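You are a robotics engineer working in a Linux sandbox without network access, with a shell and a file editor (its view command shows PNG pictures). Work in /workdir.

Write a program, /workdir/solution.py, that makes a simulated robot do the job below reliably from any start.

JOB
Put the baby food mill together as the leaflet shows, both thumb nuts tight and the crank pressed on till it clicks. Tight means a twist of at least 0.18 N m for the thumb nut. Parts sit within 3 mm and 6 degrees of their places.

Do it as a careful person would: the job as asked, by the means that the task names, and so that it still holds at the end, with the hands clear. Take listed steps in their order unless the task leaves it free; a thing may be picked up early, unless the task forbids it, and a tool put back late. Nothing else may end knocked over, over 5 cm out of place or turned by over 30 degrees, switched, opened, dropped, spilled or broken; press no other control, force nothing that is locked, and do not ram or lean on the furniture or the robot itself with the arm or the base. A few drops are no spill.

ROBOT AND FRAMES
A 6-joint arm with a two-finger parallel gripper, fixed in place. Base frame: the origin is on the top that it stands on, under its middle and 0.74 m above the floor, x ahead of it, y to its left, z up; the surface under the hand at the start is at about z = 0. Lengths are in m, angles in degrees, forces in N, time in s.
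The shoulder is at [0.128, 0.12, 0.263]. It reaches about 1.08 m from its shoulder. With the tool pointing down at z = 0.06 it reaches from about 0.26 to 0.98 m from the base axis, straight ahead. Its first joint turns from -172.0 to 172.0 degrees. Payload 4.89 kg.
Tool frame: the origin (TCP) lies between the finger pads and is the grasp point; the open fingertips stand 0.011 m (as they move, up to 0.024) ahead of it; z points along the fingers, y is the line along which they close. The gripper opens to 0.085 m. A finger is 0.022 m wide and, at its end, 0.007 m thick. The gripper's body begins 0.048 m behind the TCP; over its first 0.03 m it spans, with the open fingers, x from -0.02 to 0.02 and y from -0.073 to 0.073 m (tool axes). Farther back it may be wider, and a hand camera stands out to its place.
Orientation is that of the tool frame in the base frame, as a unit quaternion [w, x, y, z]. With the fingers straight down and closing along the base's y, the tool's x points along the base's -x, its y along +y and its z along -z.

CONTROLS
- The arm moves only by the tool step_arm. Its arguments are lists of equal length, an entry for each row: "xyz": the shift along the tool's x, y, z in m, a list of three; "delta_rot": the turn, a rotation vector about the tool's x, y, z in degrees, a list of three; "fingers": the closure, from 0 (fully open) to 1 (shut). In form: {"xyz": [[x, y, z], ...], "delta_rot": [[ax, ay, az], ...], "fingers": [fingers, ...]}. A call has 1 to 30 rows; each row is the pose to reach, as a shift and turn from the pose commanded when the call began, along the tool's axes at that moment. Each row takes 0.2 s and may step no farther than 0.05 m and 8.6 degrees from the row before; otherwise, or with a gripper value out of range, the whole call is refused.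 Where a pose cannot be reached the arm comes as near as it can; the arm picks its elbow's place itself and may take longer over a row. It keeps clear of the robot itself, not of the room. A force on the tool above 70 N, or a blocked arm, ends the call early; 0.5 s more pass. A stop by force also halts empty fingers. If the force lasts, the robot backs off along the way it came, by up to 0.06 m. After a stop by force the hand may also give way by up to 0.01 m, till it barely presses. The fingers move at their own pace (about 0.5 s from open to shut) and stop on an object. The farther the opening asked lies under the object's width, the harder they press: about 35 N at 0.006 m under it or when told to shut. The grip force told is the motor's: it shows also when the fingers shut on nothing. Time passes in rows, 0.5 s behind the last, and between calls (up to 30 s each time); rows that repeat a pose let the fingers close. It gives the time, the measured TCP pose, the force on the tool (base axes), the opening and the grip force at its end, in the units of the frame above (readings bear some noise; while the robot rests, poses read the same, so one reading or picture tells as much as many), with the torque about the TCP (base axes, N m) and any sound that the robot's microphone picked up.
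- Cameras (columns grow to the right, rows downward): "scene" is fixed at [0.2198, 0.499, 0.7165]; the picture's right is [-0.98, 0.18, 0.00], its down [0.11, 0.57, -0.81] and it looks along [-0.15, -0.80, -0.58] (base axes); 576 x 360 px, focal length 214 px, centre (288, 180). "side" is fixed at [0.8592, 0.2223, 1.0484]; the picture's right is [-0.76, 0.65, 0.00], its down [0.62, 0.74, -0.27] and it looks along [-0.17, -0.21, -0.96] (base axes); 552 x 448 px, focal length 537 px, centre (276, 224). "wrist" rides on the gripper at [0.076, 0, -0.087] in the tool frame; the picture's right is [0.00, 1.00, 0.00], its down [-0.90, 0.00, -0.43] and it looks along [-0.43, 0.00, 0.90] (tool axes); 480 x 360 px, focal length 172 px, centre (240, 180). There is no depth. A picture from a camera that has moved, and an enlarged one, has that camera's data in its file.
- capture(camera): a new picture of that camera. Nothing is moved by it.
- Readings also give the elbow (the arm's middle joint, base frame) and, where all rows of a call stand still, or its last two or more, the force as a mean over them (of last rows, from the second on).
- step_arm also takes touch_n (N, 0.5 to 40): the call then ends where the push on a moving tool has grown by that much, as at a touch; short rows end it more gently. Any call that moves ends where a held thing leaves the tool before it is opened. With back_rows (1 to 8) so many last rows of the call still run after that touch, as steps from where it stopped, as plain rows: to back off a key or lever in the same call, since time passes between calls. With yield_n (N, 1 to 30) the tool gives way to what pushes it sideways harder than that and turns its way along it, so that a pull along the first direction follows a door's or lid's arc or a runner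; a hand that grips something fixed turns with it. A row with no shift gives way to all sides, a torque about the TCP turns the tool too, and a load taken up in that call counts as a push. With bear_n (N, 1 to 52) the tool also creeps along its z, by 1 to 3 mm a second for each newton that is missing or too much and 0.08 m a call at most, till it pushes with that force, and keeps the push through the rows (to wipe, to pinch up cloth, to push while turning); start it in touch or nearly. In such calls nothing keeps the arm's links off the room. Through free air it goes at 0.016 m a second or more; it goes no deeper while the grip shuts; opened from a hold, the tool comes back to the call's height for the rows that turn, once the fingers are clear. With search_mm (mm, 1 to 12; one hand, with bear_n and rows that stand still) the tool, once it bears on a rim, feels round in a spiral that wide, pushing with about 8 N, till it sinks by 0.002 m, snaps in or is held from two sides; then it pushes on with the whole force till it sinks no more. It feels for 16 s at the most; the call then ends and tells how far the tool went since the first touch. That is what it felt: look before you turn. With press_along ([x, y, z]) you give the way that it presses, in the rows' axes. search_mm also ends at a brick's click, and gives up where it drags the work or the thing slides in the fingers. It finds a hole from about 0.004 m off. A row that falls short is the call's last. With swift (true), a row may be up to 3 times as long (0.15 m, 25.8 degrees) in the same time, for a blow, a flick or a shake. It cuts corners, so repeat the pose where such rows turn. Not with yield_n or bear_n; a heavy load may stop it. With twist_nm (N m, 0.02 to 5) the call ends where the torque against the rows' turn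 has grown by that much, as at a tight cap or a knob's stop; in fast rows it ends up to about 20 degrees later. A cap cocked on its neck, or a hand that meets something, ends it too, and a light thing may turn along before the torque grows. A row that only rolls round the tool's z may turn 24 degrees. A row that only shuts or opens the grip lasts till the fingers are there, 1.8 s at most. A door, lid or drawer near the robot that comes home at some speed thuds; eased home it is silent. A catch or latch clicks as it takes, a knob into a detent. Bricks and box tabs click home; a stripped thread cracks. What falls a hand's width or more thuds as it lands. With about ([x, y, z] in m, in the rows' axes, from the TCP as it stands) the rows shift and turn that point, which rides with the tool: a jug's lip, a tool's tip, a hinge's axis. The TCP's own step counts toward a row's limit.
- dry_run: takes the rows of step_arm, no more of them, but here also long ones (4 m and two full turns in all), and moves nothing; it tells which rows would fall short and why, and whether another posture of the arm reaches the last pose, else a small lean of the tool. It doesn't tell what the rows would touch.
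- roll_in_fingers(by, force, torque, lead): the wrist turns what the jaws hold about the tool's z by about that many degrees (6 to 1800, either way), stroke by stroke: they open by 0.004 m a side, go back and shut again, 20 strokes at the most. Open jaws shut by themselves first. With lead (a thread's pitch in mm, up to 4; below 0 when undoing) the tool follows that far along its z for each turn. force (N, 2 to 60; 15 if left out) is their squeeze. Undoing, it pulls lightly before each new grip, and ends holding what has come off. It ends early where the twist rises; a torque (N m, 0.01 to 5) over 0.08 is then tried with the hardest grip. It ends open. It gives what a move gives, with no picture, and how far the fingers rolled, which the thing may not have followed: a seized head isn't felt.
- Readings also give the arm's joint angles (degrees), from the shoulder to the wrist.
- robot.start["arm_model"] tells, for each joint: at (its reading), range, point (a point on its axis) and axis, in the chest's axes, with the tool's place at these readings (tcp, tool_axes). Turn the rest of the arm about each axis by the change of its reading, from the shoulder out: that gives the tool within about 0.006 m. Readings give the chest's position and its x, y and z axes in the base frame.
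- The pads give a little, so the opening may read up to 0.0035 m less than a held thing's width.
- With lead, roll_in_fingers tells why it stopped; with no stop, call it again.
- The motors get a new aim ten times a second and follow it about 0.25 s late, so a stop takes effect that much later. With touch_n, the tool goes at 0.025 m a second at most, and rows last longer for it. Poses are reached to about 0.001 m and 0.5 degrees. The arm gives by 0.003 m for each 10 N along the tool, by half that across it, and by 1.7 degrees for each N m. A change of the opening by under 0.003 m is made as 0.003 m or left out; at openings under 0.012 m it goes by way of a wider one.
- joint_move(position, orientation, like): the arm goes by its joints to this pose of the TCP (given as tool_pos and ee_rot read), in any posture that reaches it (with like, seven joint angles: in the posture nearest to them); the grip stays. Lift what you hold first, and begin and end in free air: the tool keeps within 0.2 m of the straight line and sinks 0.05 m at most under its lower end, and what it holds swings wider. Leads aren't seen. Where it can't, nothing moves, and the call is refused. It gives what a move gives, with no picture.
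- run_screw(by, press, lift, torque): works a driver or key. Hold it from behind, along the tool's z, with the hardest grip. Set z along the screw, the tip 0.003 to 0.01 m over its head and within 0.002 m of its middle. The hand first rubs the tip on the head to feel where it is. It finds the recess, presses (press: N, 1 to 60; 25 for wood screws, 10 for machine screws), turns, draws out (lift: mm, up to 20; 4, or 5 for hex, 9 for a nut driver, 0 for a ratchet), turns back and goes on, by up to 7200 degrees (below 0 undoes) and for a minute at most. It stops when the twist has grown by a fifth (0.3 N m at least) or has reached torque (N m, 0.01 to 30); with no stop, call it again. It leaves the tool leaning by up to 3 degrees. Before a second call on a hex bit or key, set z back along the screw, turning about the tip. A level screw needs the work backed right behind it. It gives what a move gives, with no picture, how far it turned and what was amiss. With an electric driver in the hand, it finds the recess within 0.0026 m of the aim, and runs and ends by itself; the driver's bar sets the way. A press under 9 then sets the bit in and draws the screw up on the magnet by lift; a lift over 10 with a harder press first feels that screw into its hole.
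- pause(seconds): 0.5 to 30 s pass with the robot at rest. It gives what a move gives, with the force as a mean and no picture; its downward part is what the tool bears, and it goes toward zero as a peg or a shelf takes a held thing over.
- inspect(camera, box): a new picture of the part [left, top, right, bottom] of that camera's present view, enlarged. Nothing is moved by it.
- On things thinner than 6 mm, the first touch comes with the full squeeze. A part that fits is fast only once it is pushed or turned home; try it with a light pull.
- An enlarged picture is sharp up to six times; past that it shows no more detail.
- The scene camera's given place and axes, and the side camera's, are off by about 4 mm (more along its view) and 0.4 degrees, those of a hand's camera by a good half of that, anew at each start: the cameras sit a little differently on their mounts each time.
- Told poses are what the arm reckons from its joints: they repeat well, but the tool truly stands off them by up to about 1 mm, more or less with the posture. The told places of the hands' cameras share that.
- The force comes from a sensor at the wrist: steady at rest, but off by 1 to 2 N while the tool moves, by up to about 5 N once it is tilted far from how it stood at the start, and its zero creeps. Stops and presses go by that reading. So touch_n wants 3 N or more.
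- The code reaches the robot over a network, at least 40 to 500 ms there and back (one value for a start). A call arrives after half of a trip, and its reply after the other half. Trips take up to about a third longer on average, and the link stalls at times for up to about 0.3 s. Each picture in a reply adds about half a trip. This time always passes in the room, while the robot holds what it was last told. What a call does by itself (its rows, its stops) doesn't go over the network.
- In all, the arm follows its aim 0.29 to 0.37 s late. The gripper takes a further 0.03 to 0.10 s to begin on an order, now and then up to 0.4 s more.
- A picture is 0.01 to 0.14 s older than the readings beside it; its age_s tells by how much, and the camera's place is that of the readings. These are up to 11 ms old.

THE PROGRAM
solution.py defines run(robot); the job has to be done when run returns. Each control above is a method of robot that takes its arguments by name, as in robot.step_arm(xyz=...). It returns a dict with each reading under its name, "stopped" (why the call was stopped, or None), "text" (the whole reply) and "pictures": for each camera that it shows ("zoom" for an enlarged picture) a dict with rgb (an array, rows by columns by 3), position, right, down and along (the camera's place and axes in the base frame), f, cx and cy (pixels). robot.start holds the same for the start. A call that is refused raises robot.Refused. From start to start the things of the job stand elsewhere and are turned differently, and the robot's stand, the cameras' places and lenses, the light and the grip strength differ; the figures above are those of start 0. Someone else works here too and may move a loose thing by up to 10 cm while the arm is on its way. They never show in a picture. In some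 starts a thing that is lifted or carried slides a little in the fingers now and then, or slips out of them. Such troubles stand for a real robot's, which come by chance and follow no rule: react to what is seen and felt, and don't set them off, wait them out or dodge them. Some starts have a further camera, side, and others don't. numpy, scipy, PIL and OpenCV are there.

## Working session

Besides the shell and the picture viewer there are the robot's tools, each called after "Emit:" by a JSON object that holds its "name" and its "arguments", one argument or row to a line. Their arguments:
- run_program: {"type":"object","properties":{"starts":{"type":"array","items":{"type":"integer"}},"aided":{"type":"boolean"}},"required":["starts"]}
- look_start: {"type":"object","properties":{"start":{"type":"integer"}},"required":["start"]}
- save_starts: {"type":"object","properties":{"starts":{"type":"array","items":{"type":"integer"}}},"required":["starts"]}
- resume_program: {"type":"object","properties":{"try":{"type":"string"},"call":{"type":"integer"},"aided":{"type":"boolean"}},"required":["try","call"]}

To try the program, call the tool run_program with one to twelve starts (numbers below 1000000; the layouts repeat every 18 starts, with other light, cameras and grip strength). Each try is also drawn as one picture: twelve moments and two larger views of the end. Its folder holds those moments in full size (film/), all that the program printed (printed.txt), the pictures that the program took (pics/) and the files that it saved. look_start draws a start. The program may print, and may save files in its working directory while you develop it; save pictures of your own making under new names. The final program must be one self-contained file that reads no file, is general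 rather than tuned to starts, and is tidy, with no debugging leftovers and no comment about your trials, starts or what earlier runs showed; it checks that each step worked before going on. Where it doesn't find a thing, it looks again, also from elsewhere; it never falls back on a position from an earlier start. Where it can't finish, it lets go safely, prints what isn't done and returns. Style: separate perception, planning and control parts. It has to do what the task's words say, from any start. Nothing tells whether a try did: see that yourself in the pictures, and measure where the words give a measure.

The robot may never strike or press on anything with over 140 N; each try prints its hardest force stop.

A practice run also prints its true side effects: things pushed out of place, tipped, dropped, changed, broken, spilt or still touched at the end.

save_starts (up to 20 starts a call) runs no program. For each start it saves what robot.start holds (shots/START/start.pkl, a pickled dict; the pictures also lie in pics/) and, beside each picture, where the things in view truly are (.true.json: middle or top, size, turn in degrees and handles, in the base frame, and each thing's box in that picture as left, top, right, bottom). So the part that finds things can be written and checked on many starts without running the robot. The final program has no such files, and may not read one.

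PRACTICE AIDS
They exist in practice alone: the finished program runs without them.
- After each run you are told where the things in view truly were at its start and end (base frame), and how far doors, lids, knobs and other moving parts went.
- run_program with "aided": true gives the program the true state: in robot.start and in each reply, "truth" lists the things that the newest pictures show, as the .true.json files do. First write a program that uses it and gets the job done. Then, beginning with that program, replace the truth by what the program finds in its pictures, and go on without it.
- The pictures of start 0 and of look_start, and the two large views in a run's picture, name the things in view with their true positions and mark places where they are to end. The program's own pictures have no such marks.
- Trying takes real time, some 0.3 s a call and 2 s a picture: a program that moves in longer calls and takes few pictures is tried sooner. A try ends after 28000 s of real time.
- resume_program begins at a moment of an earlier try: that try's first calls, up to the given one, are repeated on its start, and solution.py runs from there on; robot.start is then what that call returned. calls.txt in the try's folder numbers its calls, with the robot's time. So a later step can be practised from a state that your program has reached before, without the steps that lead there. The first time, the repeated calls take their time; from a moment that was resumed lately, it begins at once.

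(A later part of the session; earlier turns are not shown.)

```bash
cd /workdir/dev && cat src/30_fit.py src/35_find.py
```

```text
# =====================================================================================
# Perception: pictures, and fitting a mesh's edges to them
# =====================================================================================

NEAR = 0.005


class View:
    """A picture with the pose of its camera, and the things that may hide others in it (its screens)."""

    def __init__(self, picture, correction):
        rgb = np.asarray(picture["rgb"], np.float32)
        self.f = float(picture["f"])
        self.centre = np.array([picture["cx"], picture["cy"]], float) - 0.5
        self.size = np.array(rgb.shape[1::-1])
        axes = np.array([picture["right"], picture["down"], picture["along"]], float).T
        told = shift(*picture["position"])
        told[:3, :3] = Rotation.from_matrix(axes).as_matrix()
        self.tool = told @ inverse(MOUNT)
        self.pose = told @ correction
        self.screens = []
        red, green, blue = np.moveaxis(np.log(rgb + 12), 2, 0)
        self.brightness = cv2.GaussianBlur(rgb.mean(2), (0, 0), 0.8)
        self.chroma = cv2.GaussianBlur(np.dstack([red - green, green - blue]), (0, 0), 0.8)
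        shade = cv2.GaussianBlur(np.sqrt(rgb + 4).mean(2) / 6, (0, 0), 0.8)
        self.channels = np.dstack([shade, self.chroma * np.float32([1.6, 1.2])])
        self.colours = self.hand = None
        self.covers = {}

    def pixels(self, camera_points):
        return self.centre + self.f * camera_points[..., :2] / np.maximum(camera_points[..., 2:], 1e-3)

    def project(self, points):
        return self.pixels(apply(inverse(self.pose), points))

    def holds(self, pixels, margin=0.0):
        return ((pixels >= margin) & (pixels <= self.size - 1 - margin)).all(-1)

    def sample(self, image, pixels):
        return cv2.remap(image, pixels.astype(np.float32), None, cv2.INTER_LINEAR, borderMode=cv2.BORDER_REPLICATE)

    def paint(self, mesh, pose):
        """An image with the mesh's colours where it shows, and -1 elsewhere."""
        canvas = np.full(self.size[::-1], -1, np.int8)
        corners, colours = mesh.front_triangles(inverse(self.pose) @ pose)
        for i in np.argsort(-norm(corners.mean(1))):
            polygon = corners[i] if corners[i, :, 2].min() > NEAR else ahead_of_camera(corners[i])
            if len(polygon):
                cv2.fillConvexPoly(canvas, np.round(self.pixels(polygon) * 8).astype(np.int32), int(colours[i]), shift=3)
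        return canvas

    def uncovered(self):
        """The pixels that none of the screens covers."""
        free = np.ones(self.size[::-1], bool)
        for mesh, pose in self.screens:
            key = id(mesh), pose.tobytes()
            if key not in self.covers:
                self.covers[key] = cv2.dilate(np.uint8(self.paint(mesh, pose) >= 0), np.ones((5, 5))) > 0
            free &= ~self.covers[key]
        return free


def ahead_of_camera(polygon):
    """The part of a camera-frame polygon that lies ahead of the camera."""
    result = []
    for a, b in zip(polygon, np.roll(polygon, -1, 0)):
        if a[2] > NEAR:
            result.append(a)
        if (a[2] > NEAR) != (b[2] > NEAR):
            result.append(a + (b - a) * (NEAR - a[2]) / (b[2] - a[2]))
    return np.array(result)


def hidden(points, triangles, slack=0.0006):
    """Which camera-frame points lie behind any of the camera-frame triangles."""
    if not len(points):
        return np.zeros(0, bool)
    triangles = triangles[(triangles[:, :, 2] > NEAR).all(1)]
    flat, spots = triangles[:, :, :2] / triangles[:, :, 2:], points[:, :2] / points[:, 2:]
    near = (flat.max(1) > spots.min(0)).all(1) & (flat.min(1) < spots.max(0)).all(1)
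    a, b, c = np.moveaxis(triangles[near], 1, 0)
    volume = (a * np.cross(b, c)).sum(1)
    solid = np.abs(volume) > 1e-15
    shares = [(points @ (np.cross(p, q)[solid] / volume[solid, None]).T) for p, q in ((b, c), (c, a), (a, b))]
    total = sum(shares)
    inside = np.minimum(np.minimum(shares[0], shares[1]), shares[2]) > 1e-4
    return (inside & (total > 1 + slack / points[:, 2:])).any(1)


class Outline:
    """Points along the edges of a mesh that show in a view, with the edges' directions in the picture."""

    def __init__(self, mesh, to_camera, view, count=400, spacing=4.0):
        edges = mesh.drawn_edges(to_camera)
        ends = apply(to_camera, mesh.vertices)[edges]
        ahead = (ends[:, :, 2] > 0.02).all(1)
        edges, pixels = edges[ahead], view.pixels(ends[ahead])
        near = (pixels.max(1) > 0).all(1) & (pixels.min(1) < view.size).all(1)
        edges, pixels = edges[near], pixels[near]
        spans = pixels[:, 1] - pixels[:, 0]
        lengths = np.minimum(norm(spans), view.size[0])
        marks = np.arange(spacing / 2, lengths.sum(), max(spacing, lengths.sum() / count))
        which = np.searchsorted(np.cumsum(lengths), marks)
        share = (np.cumsum(lengths)[which] - marks) / lengths[which]
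        points = mesh.vertices[edges[which, 0]] * (1 - share[:, None]) + mesh.vertices[edges[which, 1]] * share[:, None]
        seen = apply(to_camera, points)
        keep = view.holds(view.pixels(seen), 3)
        blockers = [mesh.front_triangles(to_camera)[0]]
        blockers += [other.front_triangles(inverse(view.pose) @ pose)[0] for other, pose in view.screens]
        keep[keep] = ~hidden(seen[keep], np.concatenate(blockers))
        self.points = points[keep]
        self.pixels = view.pixels(seen[keep])
        self.along = unit(spans[which][keep])
        self.across = self.along[:, ::-1] * [-1, 1]

    def steps(self, view, reach, most=5):
        """For each point, the offsets across its edge and the strengths of the clearest steps in the picture."""
        offsets = np.arange(-np.ceil(reach) - 2, np.ceil(reach) + 3)
        line = self.pixels[:, None] + offsets[:, None] * self.across[:, None]
        rows = np.array([view.sample(view.channels, line + k * self.along[:, None]) for k in (-2, -1, 0, 1, 2)])
        profile = rows.mean(0)
        slope = norm(profile[:, 2:] - profile[:, :-2]) / 2
        sideways = norm(rows[3] + rows[4] - rows[0] - rows[1])[:, 1:-1] / 6
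        left, middle, right = slope[:, :-2], slope[:, 1:-1], slope[:, 2:]
        peak = (middle > left) & (middle >= right) & view.holds(line[:, 2:-2], 1)
        strength = np.where(peak, np.maximum(middle - sideways[:, 1:-1] - 0.003, 0), 0)
        place = offsets[2:-2] + 0.5 * (right - left) / np.maximum(2 * middle - left - right, 1e-9) * peak
        best = np.argsort(-strength, 1)[:, :most]
        strength = np.take_along_axis(strength, best, 1)
        return np.take_along_axis(place, best, 1), strength / (strength + 0.03)


@dataclass
class Fit:
    values: np.ndarray
    spread: np.ndarray
    support: float
    points: int


def align(tracks, priors, reaches, start=0.0):
    """Find the values that lay meshes' edges on the steps in their pictures.

    A track is (mesh, view, function from the values to the mesh's pose in the camera's frame). The values may
    stray from zero by about their priors. Each round looks across the edges as far as one of the reaches (m).
    """
    priors = np.maximum(priors, 1e-9)
    state, spread, support, count = start / priors, np.ones(len(priors)), 0.0, 0
    for reach in reaches:
        rows, places, strengths, widths = [], [], [], []
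        for mesh, view, to_camera in tracks:
            pose = to_camera(state * priors)
            outline = Outline(mesh, pose, view)
            if len(outline.points) < 4:
                continue
            width = float(np.clip(reach * view.f / np.median(apply(pose, outline.points)[:, 2]), 3, 60))
            moved = [view.pixels(apply(to_camera((state + 1e-3 * e) * priors), outline.points)) for e in np.eye(len(priors))]
            rows.append(((np.array(moved) - outline.pixels) * outline.across).sum(2).T / 1e-3)
            place, strength = outline.steps(view, width)
            places.append(place)
            strengths.append(strength)
            widths.append(np.full(len(place), width))
        if not rows:
            return Fit(state * priors, priors, 0.0, 0)
        rows, places, strengths, widths = map(np.concatenate, (rows, places, strengths, widths))
        change = np.zeros(len(priors))
        for share in np.geomspace(0.6, 0.12, 14):
            blur = np.maximum(share * widths, 0.7)[:, None]
            pull = strengths * np.exp(-0.5 * ((places - (rows @ change)[:, None]) / blur) ** 2)
            total = pull.sum(1) + 1e-9
            weight = total / (total + 0.15) / (2 + blur[:, 0]) ** 2
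            normal = rows.T @ (rows * weight[:, None]) + np.eye(len(priors))
            change = np.linalg.solve(normal, rows.T @ (weight * (pull * places).sum(1) / total) - state)
        state += change
        close = np.abs(places - (rows @ change)[:, None]) < 1.5
        support, count = float(((strengths * close).max(1) > 0.15).mean()), len(rows)
        spread = np.sqrt(np.diag(np.linalg.inv(normal)))
    return Fit(state * priors, spread * priors, support, count)



def refine(mesh, pose, views, frame, priors, reaches, guesses=()):
    """The pose that fits the views best, moved along and about the axes of a frame; also the fit.

    The search begins at the pose itself and at each of the other guesses.
    """
    def moved(values):
        return frame @ nudge(values) @ inverse(frame) @ pose

    tracks = [(mesh, view, lambda values, eye=inverse(view.pose): eye @ moved(values)) for view in views]
    best = align(tracks, priors, reaches)
    for guess in guesses:
        change = inverse(frame) @ guess @ inverse(pose) @ frame
        fit = align(tracks, priors, reaches, np.r_[change[:3, 3], rotation_vector(change)])
        if fit.support > best.support + 0.015:
            best = fit
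    return moved(best.values), best

# =====================================================================================
# Perception: finding things by their colours
# =====================================================================================


def wood_chroma(view):
    """The chroma of the table's wood in a view, or None if too little of it shows."""
    warmth, yellowness = np.moveaxis(view.chroma, 2, 0)
    wood = (warmth > 0.08) & (warmth < 0.45) & (yellowness > 0.2) & (yellowness < 0.7) & (view.brightness > 60)
    return np.median(view.chroma[wood], 0) if wood.mean() > 0.15 else None


def colour_shares(view, wood):
    """For each pixel, how pale, green and orange it is beside the wood, and how unlike the wood at all."""
    redder, yellower = np.moveaxis(view.chroma - wood, 2, 0)
    lit = ramp(view.brightness, 20, 40)
    orange = ramp(redder, 0.08, 0.18)
    green = ramp(-redder, 0.10, 0.22) * ramp(yellower, -0.14, -0.06)
    pale = ramp(-yellower, 0.06, 0.14) * (1 - orange)
    shares = np.dstack([pale, green, orange]) * lit[:, :, None]
    return np.dstack([shares, np.maximum(shares.max(2), 1 - lit)]).astype(np.float32)


def likeness(view, kind, pose):
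    """How well a thing's colours fill its shape and stop at its border (up to 1), and how much of it shows."""
    canvas, free = view.paint(kind.mesh, pose), view.uncovered()
    body = canvas >= 0
    shown = view.holds(view.project(apply(pose, kind.cloud))).mean() * (body & free).sum() / max(body.sum(), 1)
    distance = cv2.distanceTransform(np.uint8(~body), cv2.DIST_L2, 3)
    width = np.clip(0.006 * view.f / norm(pose[:3, 3] - view.pose[:3, 3]), 3, 14)
    border = (distance > 1) & (distance <= 1 + width) & free
    if shown < 0.1 or not border.any():
        return 0.0, shown
    filled = [view.colours[(canvas == colour) & free, colour].mean() for colour in np.unique(canvas[body & free])]
    return float(np.mean(filled) - view.colours[border, 3].mean()), shown


class Stencil:
    """Points on the top of a resting thing and round it, to be laid over a view at many places at once."""

    def __init__(self, kind, rest, count=60):
        spacing = kind.size / 40
        points, triangles = kind.mesh.scatter(spacing)
        points = apply(rest, points)
        to_camera = inverse(shift(z=5) @ DOWN)
        top = kind.mesh.normals[kind.mesh.owners[triangles]] @ rest[2, :3] > 0.3
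        top[top] = ~hidden(apply(to_camera, points[top]), kind.mesh.front_triangles(to_camera @ rest)[0])
        points, colours = points[top], kind.mesh.colours[triangles[top]]
        margin = max(0.007, 2.5 * spacing)
        chance = np.random.default_rng(0)
        around = chance.uniform(points.min(0) - 2 * margin, points.max(0) + 2 * margin, (60 * count, 3))
        distance, nearest = cKDTree(points[:, :2]).query(around[:, :2])
        around[:, 2] = points[nearest, 2]
        self.around = around[np.abs(distance - margin) < 0.2 * margin][:count]
        chosen = chance.permutation(len(points))[:count]
        self.points, self.colours = points[chosen], colours[chosen]

    def scores(self, view, shares, spots, yaw):
        """The likeness at each spot; shares is the view's colour image, padded with an empty border."""
        def read(points, colours):
            pixels = view.project(spots[:, None] + apply(turn(Z, yaw), points))
            columns, rows = np.moveaxis(np.clip(np.round(pixels).astype(int) + 1, 0, view.size + 1), 2, 0)
            return shares[rows, columns, colours].mean(1)

        return read(self.points, self.colours) - read(self.around, 3)


def coloured_spots(view, stencil, spots):
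    """Those spots at which the view shows the stencil's colours, with plain table near enough."""
    pixels = view.project(spots + [0, 0, np.median(stencil.points[:, 2])])
    inside = view.holds(pixels)
    spots, (columns, rows) = spots[inside], pixels[inside].astype(int).T
    scale = view.f / norm(spots - view.pose[:3, 3])
    coloured = (view.colours[:, :, np.unique(stencil.colours)].max(2) > 0.4) & view.uncovered()
    to_colour, to_table = (cv2.distanceTransform(np.uint8(~mask), cv2.DIST_L2, 3)[rows, columns]
                           for mask in (coloured, view.colours[:, :, 3] < 0.4))
    return spots[(to_colour < norm(stencil.points[:, :2]).min() * scale + 3)
                 & (to_table < 1.5 * norm(stencil.around[:, :2]).min() * scale + 3)]


def proposals(view, kind, centre, radius, count=4):
    """The likeliest poses, best first, of a thing resting within a radius of a point on a level top."""
    line = np.arange(-radius, radius, np.clip(kind.size / 25, 0.004, 0.015))
    grid = centre + np.array(np.meshgrid(line, line, [0.0])).reshape(3, -1).T
    grid = grid[norm(grid - centre) < radius]
    shares = np.pad(view.colours * view.uncovered()[:, :, None], ((1, 1), (1, 1), (0, 0)))
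    found = []
    for index, rest in enumerate(kind.rests):
        stencil = Stencil(kind, rest)
        spots = coloured_spots(view, stencil, grid)
        period = 360 if index else kind.period
        yaws = np.arange(0, period or 1, 6 if kind.size > 0.1 else 15)
        scores = np.array([stencil.scores(view, shares, spots, yaw) for yaw in yaws])
        for _ in range(count):
            if not scores.size or scores.max() < 0.15:
                break
            turned, spot = np.unravel_index(scores.argmax(), scores.shape)
            found.append(shift(*spots[spot]) @ turn(Z, yaws[turned]) @ rest)
            alike = np.abs(wrap(yaws - yaws[turned], period or 360)) < 35
            scores[np.ix_(alike, norm(spots - spots[spot]) < max(0.012, kind.size / 5))] = -1
    scored = [(*likeness(view, kind, pose), pose) for pose in found]
    scored = [(score, pose) for score, shown, pose in scored if score > 0.25 and shown > 0.35]
    return [pose for _, pose in sorted(scored, key=lambda pair: -pair[0])[:count]]


def fit_resting(views, kind, pose, doubt):
    """Refine the pose of a thing that rests on a level top and is known to about the doubt (m)."""
    priors = [doubt, doubt, 0.0006, 0, 0, np.clip(np.degrees(2 * doubt / kind.size), 1, 12)]
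    reaches = np.geomspace(1.5 * doubt, 0.001, 5 if doubt > 0.004 else 3)
    return refine(kind.mesh, pose, views, shift(*apply(pose, kind.middle)), priors, reaches)
```

```bash
cd /workdir/dev && cat src/40_eyes.py
```

```text
# =====================================================================================
# Perception: what is known of the things, kept up to date with the wrist camera
# =====================================================================================


class Eyes:
    """Takes the pictures. Knows the things on the table, the mill among them, and the part in the fingers."""

    def __init__(self, robot, arm):
        self.robot, self.arm = robot, arm
        self.correction = np.eye(4)
        self.wood = np.array([0.22, 0.35])
        self.things, self.lost = [], []
        self.held = None

    def look(self, points=None, margin=0.01):
        """A view of all that the camera sees, or an enlarged one round some points."""
        box = None if points is None else self.box_round(points, margin)
        if box is None:
            view = View(self.robot.capture(camera="wrist")["pictures"]["wrist"], self.correction)
            wood = wood_chroma(view)
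            self.wood = self.wood if wood is None else wood
        else:
            view = View(self.robot.inspect(camera="wrist", box=box)["pictures"]["zoom"], self.correction)
        view.colours = colour_shares(view, self.wood)
        view.hand = hand_mesh(self.arm.gap)
        return view

    def look_at_held(self):
        return self.look(apply(self.arm.tool, self.held.cloud))

    def box_round(self, points, margin):
        """The part of the whole picture that holds the points, or None if that is nearly all of it."""
        whole = View(self.robot.start["pictures"]["wrist"], np.eye(4))
        seen = apply(inverse(self.arm.tool @ MOUNT @ self.correction), points)
        pixels = np.clip(whole.pixels(seen), 0, whole.size)
        share = ((np.ptp(pixels, axis=0) + 2 * margin * whole.f / np.median(norm(seen))) / whole.size).max()
        if share > 0.9:
            return None
        size = whole.size * max(share, 1 / 6)
        corner = np.clip((pixels.min(0) + pixels.max(0) - size) / 2, 0, whole.size - size)
        return [int(value) for value in np.round([*corner, *(corner + size)])]

    def screen(self, views, subject=None):
        """Set all that is known, but for the subject, as the views' screens."""
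        for view in views:
            view.screens = [(view.hand, view.tool)]
            view.screens += [(thing.kind.mesh, thing.pose) for thing in self.things if thing is not subject]
            if self.held not in (None, subject):
                view.screens.append((self.held.kind.mesh, view.tool @ self.held.pose))
        return views

    def calibrate(self):
        """Find how the camera sits on its mount from the open finger pads; tells whether they were seen well."""
        view = self.look(apply(self.arm.tool, OPEN_PADS.vertices), 0.006)
        fit = align([(OPEN_PADS, view, lambda values: inverse(MOUNT @ nudge(values)))],
                    [0.002, 0.002, 0.003, 0.15, 0.15, 0.15], [0.006, 0.003, 0.0015, 0.0008, 0.0005])
        self.correction = nudge(fit.values)
        return fit.support > 0.6

    def identify(self, kind, pose, doubt, subject=None):
        """Try a guess at a resting thing's pose on an enlarged view; gives its merit (0 if false) and the true pose."""
        view, = self.screen([self.look(apply(pose, kind.cloud), doubt + 0.008)], subject)
        pose, fit = fit_resting([view], kind, pose, doubt)
        score, shown = likeness(view, kind, pose)
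        true = (fit.support > 0.45 and score > 0.55) or (fit.support > 0.62 and (score > 0.35 or subject is not None))
        return true * (shown > (0.6 if kind is LEAFLET else 0.4)) * (fit.support + score / 2), pose

    def confirm(self, thing, doubt):
        """Refine the pose of a thing on the table, or count it as lost; tells whether it is where it was."""
        merit, pose = self.identify(thing.kind, thing.pose, doubt, thing)
        if merit:
            thing.pose = pose
        else:
            self.lose(thing)
        return merit > 0

    def expect(self, thing, doubt):
        if not self.confirm(thing, doubt):
            raise Mishap(f"the {thing.kind.name} is not where it was")

    def lose(self, thing):
        self.things.remove(thing)
        self.lost.append(thing)

    def take(self, thing):
        """Note that the fingers have shut on a thing."""
        self.things.remove(thing)
        thing.pose, self.held = inverse(self.arm.tool) @ thing.pose, thing

    def let_go(self):
        """Note that the held part has left the fingers, and return it."""
        thing, self.held = self.held, None
        thing.pose = self.arm.tool @ thing.pose
        self.things.append(thing)
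        return thing

    def take_stock(self, view):
        """Give up the things that a wide view shows to be gone, and search it for the lost ones, large ones first."""
        for thing in list(self.things):
            score, shown = likeness(self.screen([view], thing)[0], thing.kind, thing.pose)
            if shown > 0.6 and score < 0.3:
                self.confirm(thing, 0.008)
        below = view.pose[:3, 3] * [1, 1, 0]
        for thing in sorted(self.lost, key=lambda thing: -thing.kind.size):
            best, pose = 0.0, None
            for guess in proposals(self.screen([view])[0], thing.kind, below, 1.2 * view.pose[2, 3]):
                if best < 1.2:
                    found = self.identify(thing.kind, guess, max(0.006, thing.kind.size / 25))
                    best, pose = max((best, pose), found, key=lambda pair: pair[0])
            if best:
                turned = abs(wrap(heading(pose[:3, 0]) - heading(thing.pose[:3, 0]))) > 90
                thing.pose = pose @ turn(Z, 180 * (turned and thing.kind.period == 180 and tilt_of(pose) < 5))
                self.lost.remove(thing)
                self.things.append(thing)

    def fit_mill(self, views, mill, pivot):
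        """Refine the mill's pose, most truly at a point of it; it counts as lost if it is not made out."""
        level = shift(*mill.pose[:3, 3]) @ turn(Z, heading(mill.pose[:3, 0]))
        guesses = [shift(*0.007 * way) @ level for way in (X, -X, Y, -Y)]
        pose, fit = refine(mill.kind.mesh, level, self.screen(views, mill), level @ shift(*pivot),
                           [0.003, 0.003, 0.001, 0.2, 0.2, 1.0], [0.005, 0.003, 0.0015, 0.001], guesses)
        if fit.support < 0.5:
            self.lose(mill)
            raise Mishap(f"the {mill.kind.name} is not where it was")
        mill.pose = pose

    def fit_held(self, views):
        """Refine the held part's pose in the tool frame; tells whether it was made out."""
        tool, mesh = views[0].tool, self.held.kind.mesh
        for view in self.screen(views, self.held):
            view.screens = view.screens[:1]
        pads = tool @ shift(z=fingertip(self.arm.gap) - 0.008)
        pose = tool @ self.held.pose
        slides = [shift(z=0.004), shift(z=0.009), shift(x=0.004), shift(x=-0.004)]
        slides += [turn(axis, angle) for axis in (Y, Z) for angle in (-10, -4, 4, 10)]
        guesses = [pads @ slide @ inverse(pads) @ pose for slide in slides]
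        pose, fit = refine(mesh, pose, views, pads, [0.0015, 0.0008, 0.0015, 1.5, 4, 4],
                           [0.004, 0.002, 0.001, 0.0007], guesses)
        if fit.support > 0.5:
            self.held.pose = inverse(tool) @ pose
        return fit.support > 0.5

    def fit_seated(self, views, part, seat):
        """Refine the pose of a part that should be at a seat; it counts as lost if it is not made out there."""
        guesses = [shift(z=rise) @ seat for rise in (-0.005, 0.005)]
        part.pose, fit = refine(part.kind.mesh, seat, self.screen(views, part), seat,
                                [0.001, 0.001, 0.002, 1, 1, 4], [0.004, 0.002, 0.001, 0.0007], guesses)
        if fit.support < 0.5:
            self.lose(part)
            raise Mishap(f"the {part.kind.name} can't be made out at its seat")
```

```bash
cd /workdir/dev && cat src/50_plan.py src/60_arm.py
```

```text
# =====================================================================================
# Planning: postures, clearances, paths and grasps
# =====================================================================================

BACK_OFF = 0.06
LIFT = 0.035
MOST_LEAN = 30


@dataclass
class Posture:
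    stretch: float
    roll: float
    swerve: float
    limbs: list


class Linkage:
    """The arm's links, for the posture (elbow up) in which it holds the tool at a pose."""

    FULL_STRETCH = 0.985

    def __init__(self, start):
        model = start["arm_model"]
        base, shoulder, _, elbow, wrist, knuckle, flange = np.array(model["point"])
        side, link_axis, tool_axis = np.array(model["axis"])[[1, 5, 6]]
        self.base = base + start["chest position"]
        self.offsets = [(point - base) @ side for point in (shoulder, elbow, knuckle)]
        self.upper, self.fore = norm(np.cross([elbow - shoulder, wrist - elbow], side))
        self.link = abs((flange - knuckle) @ link_axis)
        self.hand = (model["tcp"] - knuckle) @ tool_axis

    def posture(self, tool):
        along = tool[:3, 2]
        hub = tool[:3, 3] - self.hand * along
        x, y, _ = hub - self.base
        bearing = np.arctan2(y, x) - np.arcsin(min(1.0, self.offsets[2] / np.hypot(x, y)))
        out = np.array([np.cos(bearing), np.sin(bearing), 0])
        side = np.cross(Z, out)
        link = unit(np.cross(along, side))
        wrist = hub - self.link * link - self.offsets[2] * side
        span = norm(wrist - self.base)
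        bend = np.arccos(np.clip((self.upper ** 2 + span ** 2 - self.fore ** 2) / (2 * self.upper * span), -1, 1))
        rise = np.arctan2(wrist[2] - self.base[2], (wrist - self.base) @ out) + bend
        elbow = self.base + self.upper * (np.cos(rise) * out + np.sin(rise) * Z)
        limbs = [(self.base + self.offsets[0] * side, elbow + self.offsets[0] * side, 0.056),
                 (elbow, elbow + self.offsets[0] * side, 0.075),
                 (elbow + self.offsets[1] * side, wrist + self.offsets[1] * side, 0.047),
                 (wrist - 0.01 * side, wrist + self.offsets[2] * side, 0.048),
                 (hub - (self.link + 0.02) * link, hub, 0.048),
                 (hub - 0.02 * along, hub + 0.11 * along, 0.048)]
        roll = np.degrees(np.arctan2(np.cross(tool[:3, 0], link) @ along, -link @ tool[:3, 0]))
        return Posture(span / (self.upper + self.fore), roll, np.degrees(np.arcsin(abs(along @ side))), limbs)

    def within_reach(self, tool):
        """The pose, drawn in toward the base as far as the arm needs."""
        inward = shift(*unit((self.base - tool[:3, 3]) * [1, 1, 0]) * 0.004)
        for _ in range(150):
            if self.posture(tool).stretch <= self.FULL_STRETCH:
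                break
            tool = inward @ tool
        return tool


class Planner:
    """Plans among the things as they stand now. Slack is the room to spare beyond each body's own margin."""

    def __init__(self, linkage, things):
        self.linkage, self.things = linkage, things
        self.points = np.concatenate([thing.cloud for thing in things] + [[[0, 0, -1.0]]])
        self.tree = cKDTree(self.points)
        self.costs = {}

    def slack(self, tool, gap, load=None):
        """The least slack of hand, arm and load to the things; -1 if any of them would be too near the table."""
        spans = np.array(finger_spans(gap) + BODY_SPANS) * MM
        margins = np.array([0.002] * 6 + [0.006] * 3)
        centres, halves = spans.mean(2), np.ptp(spans, axis=2) / 2
        if (apply(tool, centres)[:, 2] - halves @ np.abs(tool[2, :3]) < margins - 0.0012).any():
            return -1.0
        local = apply(inverse(tool), self.points)
        local = local[norm(local - [0.01, 0, -0.06]) < 0.17]
        gaps = norm(np.maximum(np.abs(local[:, None] - centres) - halves, 0)) - margins
        least = gaps.min(initial=0.04)
        for a, b, radius in self.linkage.posture(tool).limbs:
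            if min(a[2], b[2]) < radius + 0.015:
                return -1.0
            points = self.points[self.points[:, 2] > min(a[2], b[2]) - radius - 0.06] - a
            share = np.clip(points @ (b - a) / norm(b - a) ** 2, 0, 1)
            least = min(least, norm(points - share[:, None] * (b - a)).min(initial=1) - radius - 0.012)
        if load is not None:
            carried = apply(tool @ load.pose, load.kind.cloud[::2])
            least = min(least, self.tree.query(carried, distance_upper_bound=0.05)[0].min() - 0.003,
                        carried[:, 2].min())
        return float(least)

    def arch(self, start, goal, height):
        """Three runs of poses: up from the start to a height, across with the wrist unwinding, and down to the goal."""
        def line(a, b):
            return [between(a, b, share) for share in np.linspace(0, 1, int(strides(a, b, 0.02, 6)) + 2)]

        tops = [self.linkage.within_reach(placed(pose, [*pose[:2, 3], max(height, pose[2, 3])])) for pose in (start, goal)]
        rolls = [self.linkage.posture(pose).roll for pose in tops]
        unrolled = [pose @ turn(Z, -roll) for pose, roll in zip(tops, rolls)]
        bearings = np.unwrap([heading(pose[:3, 3]) for pose in tops], period=360)
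        ahead = [turn(Z, -bearing) @ pose for pose, bearing in zip(unrolled, bearings)]
        count = int(max(strides(*unrolled, 0.02, 6), abs(rolls[1] - rolls[0]) / 6)) + 2
        across = [turn(Z, np.interp(share, (0, 1), bearings)) @ between(*ahead, share)
                  @ turn(Z, np.interp(share, (0, 1), rolls)) for share in np.linspace(0, 1, count)]
        return [[self.linkage.within_reach(pose) for pose in run] for run in (line(start, tops[0]), across, line(tops[1], goal))]

    def path(self, start, goal, gap, load=None, lowest=0.0):
        """The lowest clear way between two poses of the tool that crosses over at a given height or above."""
        floor = min(0.0, self.slack(start, gap, load), self.slack(goal, gap, load)) - 0.002
        best, best_slack = None, floor
        for height in np.arange(np.clip(min(start[2, 3], goal[2, 3]), lowest, 0.5), 0.53, 0.03):
            up, across, down = self.arch(start, goal, height)
            if any(self.slack(pose, gap, load) < floor for pose in up + down):
                continue
            least = min(self.slack(pose, gap, load) for pose in across)
            if least > best_slack + 0.002:
                best, best_slack = up + across + down, least
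            if least > 0.022:
                break
        if best is None:
            raise Mishap("no clear way for the arm")
        return best

    def cost(self, tool, width, rise):
        """How awkward it is to come to a grasp along the fingers and to lift from it; infinite if it can't be done."""
        key = np.round(tool[:3] * [50, 50, 50, 500]).astype(int).tobytes()
        if key not in self.costs:
            self.costs[key] = self.reckon_cost(tool, width, rise)
        return self.costs[key]

    def reckon_cost(self, tool, width, rise):
        poses = [tool, tool @ shift(z=-BACK_OFF / 2), tool @ shift(z=-BACK_OFF), shift(z=rise) @ tool]
        postures = [self.linkage.posture(pose) for pose in poses]
        stretch, roll = max(posture.stretch for posture in postures), abs(postures[0].roll)
        if stretch > Linkage.FULL_STRETCH or roll > 165 or postures[0].swerve > 62 or tilt_of(tool) < 105:
            return np.inf
        least = 1.0
        for pose in poses:
            least = min(least, self.slack(pose, width + SPARE_GAP))
            if least < 0:
                return np.inf
        return 3 * ramp(-least, -0.012, 0) + 3 * ramp(stretch, 0.94, 0.985) + (roll / 110) ** 2

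    def free_spots(self, thing, corners, count=4):
        """Clear spots for setting a part down, best first, between places that are known to be on the table."""
        spots = np.array([a + share * (b - a) for a, b in itertools.combinations(corners, 2)
                          for share in np.linspace(0, 1, 9)]) * [1, 1, 0]
        room = cKDTree(self.points * [1, 1, 0]).query(spots)[0] - thing.kind.size / 2
        merit = np.minimum(room, 0.10) - 0.4 * np.abs(norm(spots) - 0.76) - 0.05 * norm(spots - thing.middle)
        chosen = []
        for spot in spots[room > 0.01][np.argsort(-merit[room > 0.01])]:
            if len(chosen) < count and all(norm(spot - other) > 0.06 for other in chosen):
                chosen.append(spot)
        return chosen

    def rests(self, thing, corners):
        """For one free spot after another, the poses in which a part can be set down there."""
        for spot in self.free_spots(thing, corners):
            yield [shift(*spot) @ turn(Z, yaw) @ rest for rest in thing.kind.rests for yaw in range(0, 360, 30)]

    def transfer(self, thing, seats, rise, corners):
        """The grasp with which to take a part next and its goal: a seat, or else a rest from which to take it anew.

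        Also tells whether the goal is a seat.
        """
        grasps = thing.kind.grasps
        own = np.array([grasp.cost for grasp in grasps])

        def costs_at(poses, rise):
            return np.array([[self.cost(pose @ grasp.tool, grasp.width, rise) for grasp in grasps] for pose in poses])

        picking = costs_at([thing.pose], LIFT)[0] + own
        seating = costs_at(seats, rise)
        seating[:, [tilt_of(grasp.tool) < 180 - MOST_LEAN for grasp in grasps]] = np.inf
        for rests in itertools.chain([[]], self.rests(thing, corners)):
            resting, onward = costs_at(rests, LIFT).reshape(-1, len(grasps)), seating
            for _ in range(3):
                leaving = (resting + own + onward.min(0)).min(1)
                onward = np.concatenate([seating, resting + leaving[:, None] + 6])
            total = picking + onward
            if np.isfinite(total).any():
                goal, grasp = np.unravel_index(total.argmin(), total.shape)
                return grasps[grasp], (seats + rests)[goal], goal < len(seats)
        raise Mishap(f"there is no way to take the {thing.kind.name}")

    def parking(self, held, tool, width, corners):
        """The handiest pose in which to set down a part that is in the fingers, upright if that can be."""
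        for rests in self.rests(Thing(held.kind, tool @ held.pose), corners):
            costs = [self.cost(rest @ inverse(held.pose), width, LIFT) + tilt_of(rest) / 10 for rest in rests]
            if np.isfinite(costs).any():
                return rests[np.argmin(costs)]
        raise Mishap(f"there is no place to set the {held.kind.name} down")

    def upright_tool(self, pose, height, width, yaws):
        """The handiest pose of the tool straight over a part, with the fingertips at a height (m) above its foot."""
        level = shift(*pose[:3, 3]) @ turn(Z, heading(pose[:3, 0]))
        tools = [level @ shift(z=height + fingertip(width)) @ turn(Z, yaw) @ DOWN for yaw in yaws]
        costs = [self.cost(tool, width, LIFT) for tool in tools]
        if not np.isfinite(costs).any():
            raise Mishap("the hand has no room over the mill")
        return tools[np.argmin(costs)]

    def vantage(self, point, distance, yaw=0.0, tilt=5.0):
        """A pose of the tool from which the camera has a point in the clear part of its picture."""
        tool = turn(Z, heading(point) + yaw) @ turn(Y, tilt) @ DOWN
        sight = apply(tool @ MOUNT, distance * unit(np.array([0, -0.2, 1])))
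        return self.linkage.within_reach(placed(tool, point - sight))

# =====================================================================================
# Control: moving the arm and the fingers
# =====================================================================================

MOST_ROWS = 30


class Arm:
    """Sends rows of poses. Rows count from the commanded pose (the aim), so that is tracked beside the measured one."""

    def __init__(self, robot):
        self.robot = robot
        self.closure = 0.0
        self.hold = None
        self.heard = ""
        self.read(robot.start)

    def read(self, reply, aim=None):
        w, x, y, z = reply["ee_rot"]
        self.tool = shift(*reply["tool_pos"])
        self.tool[:3, :3] = Rotation.from_quat([x, y, z, w]).as_matrix()
        self.gap = float(np.clip(reply["finger_gap"], 0, FULL_GAP))
        self.force = np.array(reply["contact_force"])
        self.stopped = reply["stopped"] or ""
        self.heard += str(reply.get("heard", ""))
        self.aim = self.tool if aim is None or self.stopped else between(aim, self.tool, 0.35)
        if self.hold is not None and ("left the tool" in self.stopped or self.gap < 0.4 * self.hold):
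            self.hold = None
            raise Dropped("the part slipped out of the fingers")

    def send(self, poses, **options):
        """Go through poses a row each; tells whether all of them were gone through."""
        for first in range(0, len(poses), MOST_ROWS):
            batch = poses[first:first + MOST_ROWS]
            rows = [inverse(self.aim) @ pose for pose in batch]
            self.read(self.robot.step_arm(xyz=[row[:3, 3].tolist() for row in rows],
                                          delta_rot=[rotation_vector(row).tolist() for row in rows],
                                          fingers=[self.closure] * len(rows), **options), batch[-1])
            if self.stopped:
                return False
        return True

    def follow(self, path, stride=0.04):
        """Go along a path through free air, easing in and out."""
        path = [self.aim, *path]
        marks = np.cumsum([0] + [strides(a, b, stride, 7) + 1e-6 for a, b in zip(path, path[1:])])
        count = int(marks[-1]) + 4 if marks[-1] > 1 else 2
        paces = np.minimum(np.minimum(np.arange(1, count + 1), np.arange(count, 0, -1) - 0.5) / 3, 1)
        places = np.interp(np.cumsum(paces) / paces.sum() * marks[-1], marks, np.arange(len(path)))
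        rows = [between(path[int(place)], path[min(int(place) + 1, len(path) - 1)], place % 1) for place in places]
        if not self.send(rows + rows[-1:]):
            raise Mishap(f"a move ended early ({self.stopped})")

    def settle(self, goal, points):
        """Go to a pose so that some points of the tool frame stand truly over their places.

        The joints stick on short moves, so each approach comes from a little way off in every direction.
        """
        for attempt in range(6):
            sense = (-1) ** attempt
            self.follow([placed(turn([1, 1, 1], 0.8 * sense) @ goal, goal[:3, 3] + [0.002 * sense, 0.002 * sense, 0.003])])
            self.send([goal] * 2)
            if norm((apply(self.tool, points) - apply(goal, points))[:, :2]).max() < 0.00036 + 0.00005 * attempt:
                break

    def feel(self, goal, touch, edges=(0.0,)):
        """Go straight to a pose until a touch, slowest near the edges (distances before the goal); tells what is left."""
        start = self.aim
        length = left = max(norm(goal[:3, 3] - start[:3, 3]), 1e-4)
        rows = []
        while left > 0:
            left -= np.clip(0.5 * np.abs(left - np.array(edges)).min() - 0.001, 0.001, 0.005)
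            rows.append(between(start, goal, min(1.0, 1 - left / length)))
        self.send(rows, touch_n=touch)
        return float((goal[:3, 3] - self.tool[:3, 3]) @ (goal[:3, 3] - start[:3, 3]) / length)

    def set_gap(self, gap):
        """Set the opening that the next rows carry."""
        self.closure = float(np.clip(1 - gap / FULL_GAP, 0, 1))

    def open(self, gap):
        self.hold = None
        self.set_gap(gap)
        self.send([self.aim])

    def grip(self, width):
        """Shut the fingers; tells whether they hold something of about that width."""
        self.open(0.0)
        if max(0.0015, width - 0.004) < self.gap < width + 0.004:
            self.hold = self.gap
        return self.hold is not None

    def screw(self, pitch, torque):
        """Turn what stands between the fingers down a thread; tells whether the twist rose to the torque."""
        for _ in range(5):
            self.read(self.robot.roll_in_fingers(by=720, torque=torque, lead=pitch))
            if self.stopped:
                break
        return "torque asked for" in self.stopped

    def clicked(self):
        return "snap" in self.heard or "click" in self.heard

    def press(self, forces):
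        """Bear down along the fingers with one force after another until a click, then come off."""
        start = self.aim
        for force in forces:
            if not self.clicked():
                self.send([self.aim] * 10, bear_n=force)
        self.follow([start @ shift(z=-0.03)], 0.015)
        self.aim = self.tool
```

```bash
cd /workdir/dev && cat src/70_job.py
```

```text
# =====================================================================================
# The job: keeping track of the things, handling them, and the leaflet's steps
# =====================================================================================

LOOSE_PARTS = (HOPPER, DISC, BAR, CRANK, PADDLE, SLEEVE, NUT, NUT)
ATTEMPTS = 8
TIGHT = 0.25
PITCH = 1.0
PRESSES = (12, 20, 28, 36, 44, 52)


class Scout:
    """Takes the hand about among the things, and looks for those whose places are not known."""

    def __init__(self, arm, eyes, linkage):
        self.arm, self.eyes, self.linkage = arm, eyes, linkage
        self.corners = []

    def planner(self, but=None):
        return Planner(self.linkage, [thing for thing in self.eyes.things if thing is not but])

    def travel(self, goal):
        """Go to a pose, high enough to pass over any thing whose place is not known."""
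        gap = max(self.arm.gap, FULL_GAP * (1 - self.arm.closure))
        lowest = max([thing.kind.mesh.vertices[:, 2].max() + 0.11 for thing in self.eyes.lost], default=0.0)
        self.arm.follow(self.planner().path(self.arm.aim, goal, gap, self.eyes.held, lowest))

    def search(self, stations, wanted):
        """Look from one station after another until the wanted things are found; tells whether they were."""
        for station in stations:
            if any(thing in self.eyes.lost for thing in wanted):
                self.arm.set_gap(FULL_GAP)
                self.travel(station)
                self.eyes.take_stock(self.eyes.look())
        return not any(thing in self.eyes.lost for thing in wanted)

    def overlooks(self, bearing):
        """Stations high over the table."""
        return [turn(Z, bearing + offset) @ shift(reach, 0, 0.6) @ turn(Y, 18) @ DOWN
                for reach in (0.55, 0.68) for offset in (0, -35, 35, -70, 70)]

    def sweep(self, bearing):
        """Stations low enough to make out the small parts."""
        return [turn(Z, bearing + offset) @ shift(reach, 0, 0.38) @ DOWN
                for reach, offsets in ((0.76, (-20, -40, 5, 30)), (0.88, (-10, -30, 15))) for offset in offsets]

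    def survey(self, mill):
        """Calibrate the camera, then find the tall things from high up and the small ones from lower down."""
        leaflet, parts = Thing(LEAFLET, np.eye(4)), [Thing(kind, np.eye(4)) for kind in LOOSE_PARTS]
        self.arm.set_gap(FULL_GAP)
        self.arm.follow([placed(self.arm.aim, [*self.arm.aim[:2, 3], 0.5])])
        stations = self.overlooks(heading(self.arm.aim[:3, 3]))
        for station in stations:
            self.travel(station)
            if self.eyes.calibrate():
                break
        self.eyes.lost = [leaflet, mill]
        if not self.search(stations, [leaflet, mill]):
            raise Mishap("the pot or the leaflet is not to be seen")
        self.eyes.lost += parts
        self.search(self.sweep(heading(mill.middle)), parts)
        self.corners = [thing.middle for thing in self.eyes.things if thing.kind is not LEAFLET]

    def find_lost(self):
        """Look for each lost thing round where it was last, then all over the table."""
        for thing in sorted(self.eyes.lost, key=lambda thing: -thing.kind.size):
            middle = np.mean(self.corners, axis=0)
            near = (thing.middle if norm(thing.middle) > 0.2 else middle) * [1, 1, 0]
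            planner = self.planner()
            stations = [planner.vantage(near, 0.42, yaw) for yaw in (0, 80, -80)]
            stations += [planner.vantage(apply(turn(Z, offset), near), 0.48) for offset in (-22, 22)]
            stations += [planner.vantage(near * 0.7, 0.55, yaw) for yaw in (60, -60)]
            if thing.kind is LEAFLET:
                stations = self.overlooks(heading(near))
            self.search(stations + self.sweep(heading(middle) + 12), [thing])


class Handler:
    """Takes parts up and sets them down."""

    def __init__(self, arm, eyes, scout):
        self.arm, self.eyes, self.scout = arm, eyes, scout
        self.width = 0.0

    def pick(self, thing, grasp):
        self.width = grasp.width
        self.arm.set_gap(grasp.width + SPARE_GAP)
        self.scout.travel(thing.pose @ grasp.tool @ shift(z=-BACK_OFF))
        self.eyes.expect(thing, 0.005)
        self.arm.follow([thing.pose @ grasp.tool @ shift(z=-0.035)])
        if self.arm.feel(thing.pose @ grasp.tool, 5) > 0.003:
            raise Mishap(f"the fingers met something on their way to the {thing.kind.name}")
        self.eyes.expect(thing, 0.002)
        if not self.arm.grip(grasp.width):
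            self.arm.open(grasp.width + SPARE_GAP)
            raise Mishap(f"the fingers missed the {thing.kind.name}")
        self.eyes.take(thing)
        self.arm.follow([shift(z=LIFT) @ self.arm.aim], 0.015)

    def release(self):
        self.arm.open(self.width + SPARE_GAP)
        self.eyes.let_go()
        self.back_off()

    def back_off(self):
        self.arm.follow([self.scout.linkage.within_reach(self.arm.aim @ shift(z=-BACK_OFF))], 0.02)

    def put_down(self, rest):
        thing = self.eyes.held
        self.scout.travel(shift(z=LIFT) @ rest @ inverse(thing.pose))
        self.eyes.fit_held([self.eyes.look_at_held()])
        self.arm.follow([shift(z=rise) @ rest @ inverse(thing.pose) for rise in (LIFT, 0.012)])
        self.arm.feel(shift(z=-0.003) @ rest @ inverse(thing.pose), 4, (0.003, 0.007))
        self.release()
        thing.pose = rest
        self.eyes.expect(thing, 0.006)

    def clear_hand(self):
        """Leave the hand empty and in free air; a part that it still holds is set down on the table."""
        if self.eyes.held and self.arm.hold is not None:
            try:
                self.put_down(self.scout.planner().parking(self.eyes.held, self.arm.tool, self.width, self.scout.corners))
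                return
            except Dropped as mishap:
                print(mishap)
        if self.eyes.held:
            self.eyes.lose(self.eyes.let_go())
        self.back_off()


class Job:
    def __init__(self, robot):
        self.robot = robot
        self.arm = Arm(robot)
        self.eyes = Eyes(robot, self.arm)
        self.scout = Scout(self.arm, self.eyes, Linkage(robot.start))
        self.handler = Handler(self.arm, self.eyes, self.scout)
        self.mill = Thing(POT, np.eye(4))
        self.seated = {POT: np.eye(4)}

    def seats(self, step):
        """The poses in the mill's frame, one for each yaw, that will do for a step's part."""
        x, y, z = np.array(step.seat) * MM
        dx, dy, _ = self.seated[step.guide][:3, 3]
        return [shift(x + dx, y + dy, z) @ turn(Z, yaw) for yaw in step.yaws]

    def misfit(self, step, seat, pose):
        return step.misfit(self.mill.pose @ seat, pose)

    def over(self, seat, rise):
        """The tool's pose that holds the part a rise above a seat."""
        return shift(z=rise) @ self.mill.pose @ seat @ inverse(self.eyes.held.pose)

    def fetch(self, step, part):
        """Take the part in a grasp that suits one of its seats, by way of the table if need be; gives that seat."""
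        for _ in range(4):
            seats = [self.mill.pose @ seat for seat in self.seats(step)]
            grasp, goal, final = self.scout.planner(part).transfer(part, seats, step.clear, self.scout.corners)
            self.handler.pick(part, grasp)
            if final:
                return inverse(self.mill.pose) @ goal
            self.handler.put_down(goal)
        raise Mishap(f"the {part.kind.name} would not be turned")

    def sight(self, step, seat):
        """Make out the held part and the mill in the same pictures."""
        views = [self.eyes.look(self.mill.cloud), self.eyes.look_at_held()]
        if len(step.holes) > 1:
            holes = apply(self.arm.tool @ self.eyes.held.pose, np.array(step.holes) * MM)
            views += [self.eyes.look([hole, hole - 0.03 * Z], 0.02) for hole in holes]
        if not self.eyes.fit_held(views):
            raise Mishap(f"the {step.kind.name} can't be made out in the fingers")
        self.eyes.fit_mill(views, self.mill, seat[:3, 3])
        if self.scout.planner().slack(self.over(seat, 0), self.handler.width + SPARE_GAP) < -0.003:
            raise Mishap(f"the {step.kind.name} sits awry in the fingers")

    def lower(self, step, seat):
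        """Lower the part past one edge after another and down to its seat; tells whether it got there."""
        top = self.arm.aim
        start = self.over(seat, 0)[2, 3]
        for rise in [edge - 0.005 for edge in step.edges if edge > 0.012] + [-0.003]:
            edges = [edge - rise - 0.001 for edge in (*step.edges, 0.002)]
            self.arm.feel(placed(top, [*top[:2, 3], start + rise]), 12, edges)
            if not self.eyes.fit_held([self.eyes.look_at_held()]):
                return False
            if self.misfit(step, shift(z=max(rise, 0)) @ seat, self.arm.tool @ self.eyes.held.pose) > 1:
                return False
        return True

    def insert(self, step, seat):
        """Bring the held part down to its seat; where it catches, lift it and come down a little to one side."""
        hover = step.edges[0] + 0.007
        self.scout.travel(self.over(seat, step.clear))
        self.sight(step, seat)
        self.arm.follow([self.over(seat, step.clear), self.over(seat, hover)], 0.02)
        for aside in (0, 0, X, -X, Y, -Y):
            self.sight(step, seat)
            holes = apply(self.eyes.held.pose, np.array(step.holes) * MM)
            self.arm.settle(self.over(shift(*np.ones(3) * aside * 0.0008) @ seat, hover - 0.003), holes)
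            if self.lower(step, seat):
                return
            print(f"the {step.kind.name} caught on its way down")
            self.arm.follow([placed(self.arm.aim, [*self.arm.aim[:2, 3], self.over(seat, hover + 0.002)[2, 3]])], 0.008)
        raise Mishap(f"the {step.kind.name} won't go down")

    def inspect(self, step, part, seat):
        """Make sure, with the hand off it, that the part is at its seat."""
        part.pose = self.mill.pose @ seat
        views = [self.eyes.look(self.mill.cloud), self.eyes.look(part.cloud)]
        self.eyes.fit_mill(views, self.mill, seat[:3, 3])
        self.eyes.fit_seated(views, part, self.mill.pose @ seat)
        if self.misfit(step, seat, part.pose) > 1:
            raise Mishap(f"the {step.kind.name} is not at its seat")

    def tighten(self, step, nut, seat):
        """Screw a thumb nut down from straight above until it is tight."""
        self.arm.set_gap(0.028 + SPARE_GAP)
        tool = self.scout.planner(nut).upright_tool(nut.pose, 0.0065, 0.028, ANY_YAW)
        self.scout.travel(shift(z=0.016) @ tool)
        self.inspect(step, nut, seat)
        tool = placed(tool, nut.pose[:3, 3] + (0.0065 + fingertip(0.028)) * Z)
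        self.arm.settle(shift(z=0.012) @ tool, [[0, 0, 0.02]])
        if self.arm.feel(tool, 5) > 0.003:
            raise Mishap("the fingers met something on their way to the thumb nut")
        tight = self.arm.screw(PITCH, TIGHT)
        self.handler.back_off()
        self.inspect(step, nut, shift(z=-step.travel) @ seat)
        if not tight:
            raise Mishap("the thumb nut did not come tight")

    def press_on(self, step, crank, seat):
        """Press on the crank's hub with the shut fingertips until it clicks."""
        self.arm.set_gap(0.0)
        tool = self.scout.planner(crank).upright_tool(crank.pose, 0.020, 0.0, (0, 180))
        self.scout.travel(shift(z=0.012) @ tool)
        self.arm.settle(shift(z=0.005) @ tool, [[0, 0, 0.02]])
        self.arm.feel(shift(z=-0.003) @ tool, 4, (0.003,))
        self.arm.press(PRESSES)
        self.arm.set_gap(0.04)
        self.handler.back_off()
        self.inspect(step, crank, shift(z=-step.travel) @ seat)
        if not self.arm.clicked():
            raise Mishap("the crank did not click")

    def join(self, step, part, seat):
        """From now on the part is seen, and kept clear of, as a piece of the mill."""
        pose = inverse(self.mill.pose) @ part.pose
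        pose = shift(*pose[:2, 3], seat[2, 3] - step.travel) @ turn(Z, heading(pose[:3, 0]))
        self.eyes.things.remove(part)
        self.seated[step.kind] = pose
        self.mill.kind = Kind("mill", self.mill.kind.mesh.joined(step.kind.mesh, pose), 180)

    def attempt(self, step):
        self.scout.find_lost()
        parts = [thing for thing in self.eyes.things if thing.kind is step.kind]
        if not parts or self.mill in self.eyes.lost:
            raise Mishap(f"the {(self.mill if parts else step).kind.name} is not to be seen")
        part = min(parts, key=lambda part: norm(part.middle - self.mill.middle))
        seat = min(self.seats(step), key=lambda seat: self.misfit(step, seat, part.pose))
        if self.misfit(step, seat, part.pose) > 1:
            seat = self.fetch(step, part)
            self.arm.heard = ""
            self.insert(step, seat)
            self.handler.release()
            self.inspect(step, part, seat)
        if step.kind is NUT:
            self.tighten(step, part, seat)
        if step.kind is CRANK:
            self.press_on(step, part, seat)
        self.join(step, part, seat)

    def do(self, step):
        """Try a step until it is done; tells whether it is."""
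        for number in range(ATTEMPTS):
            try:
                if number:
                    self.handler.clear_hand()
                self.attempt(step)
                return True
            except (Mishap, self.robot.Refused) as mishap:
                print(f"{step.name}: {mishap}")
        return False


def run(robot):
    job = Job(robot)
    job.scout.survey(job.mill)
    left = list(itertools.dropwhile(job.do, STEPS))
    job.handler.clear_hand()
    print("Not done: " + ", ".join(step.name for step in left) if left else "The mill is put together.")
```

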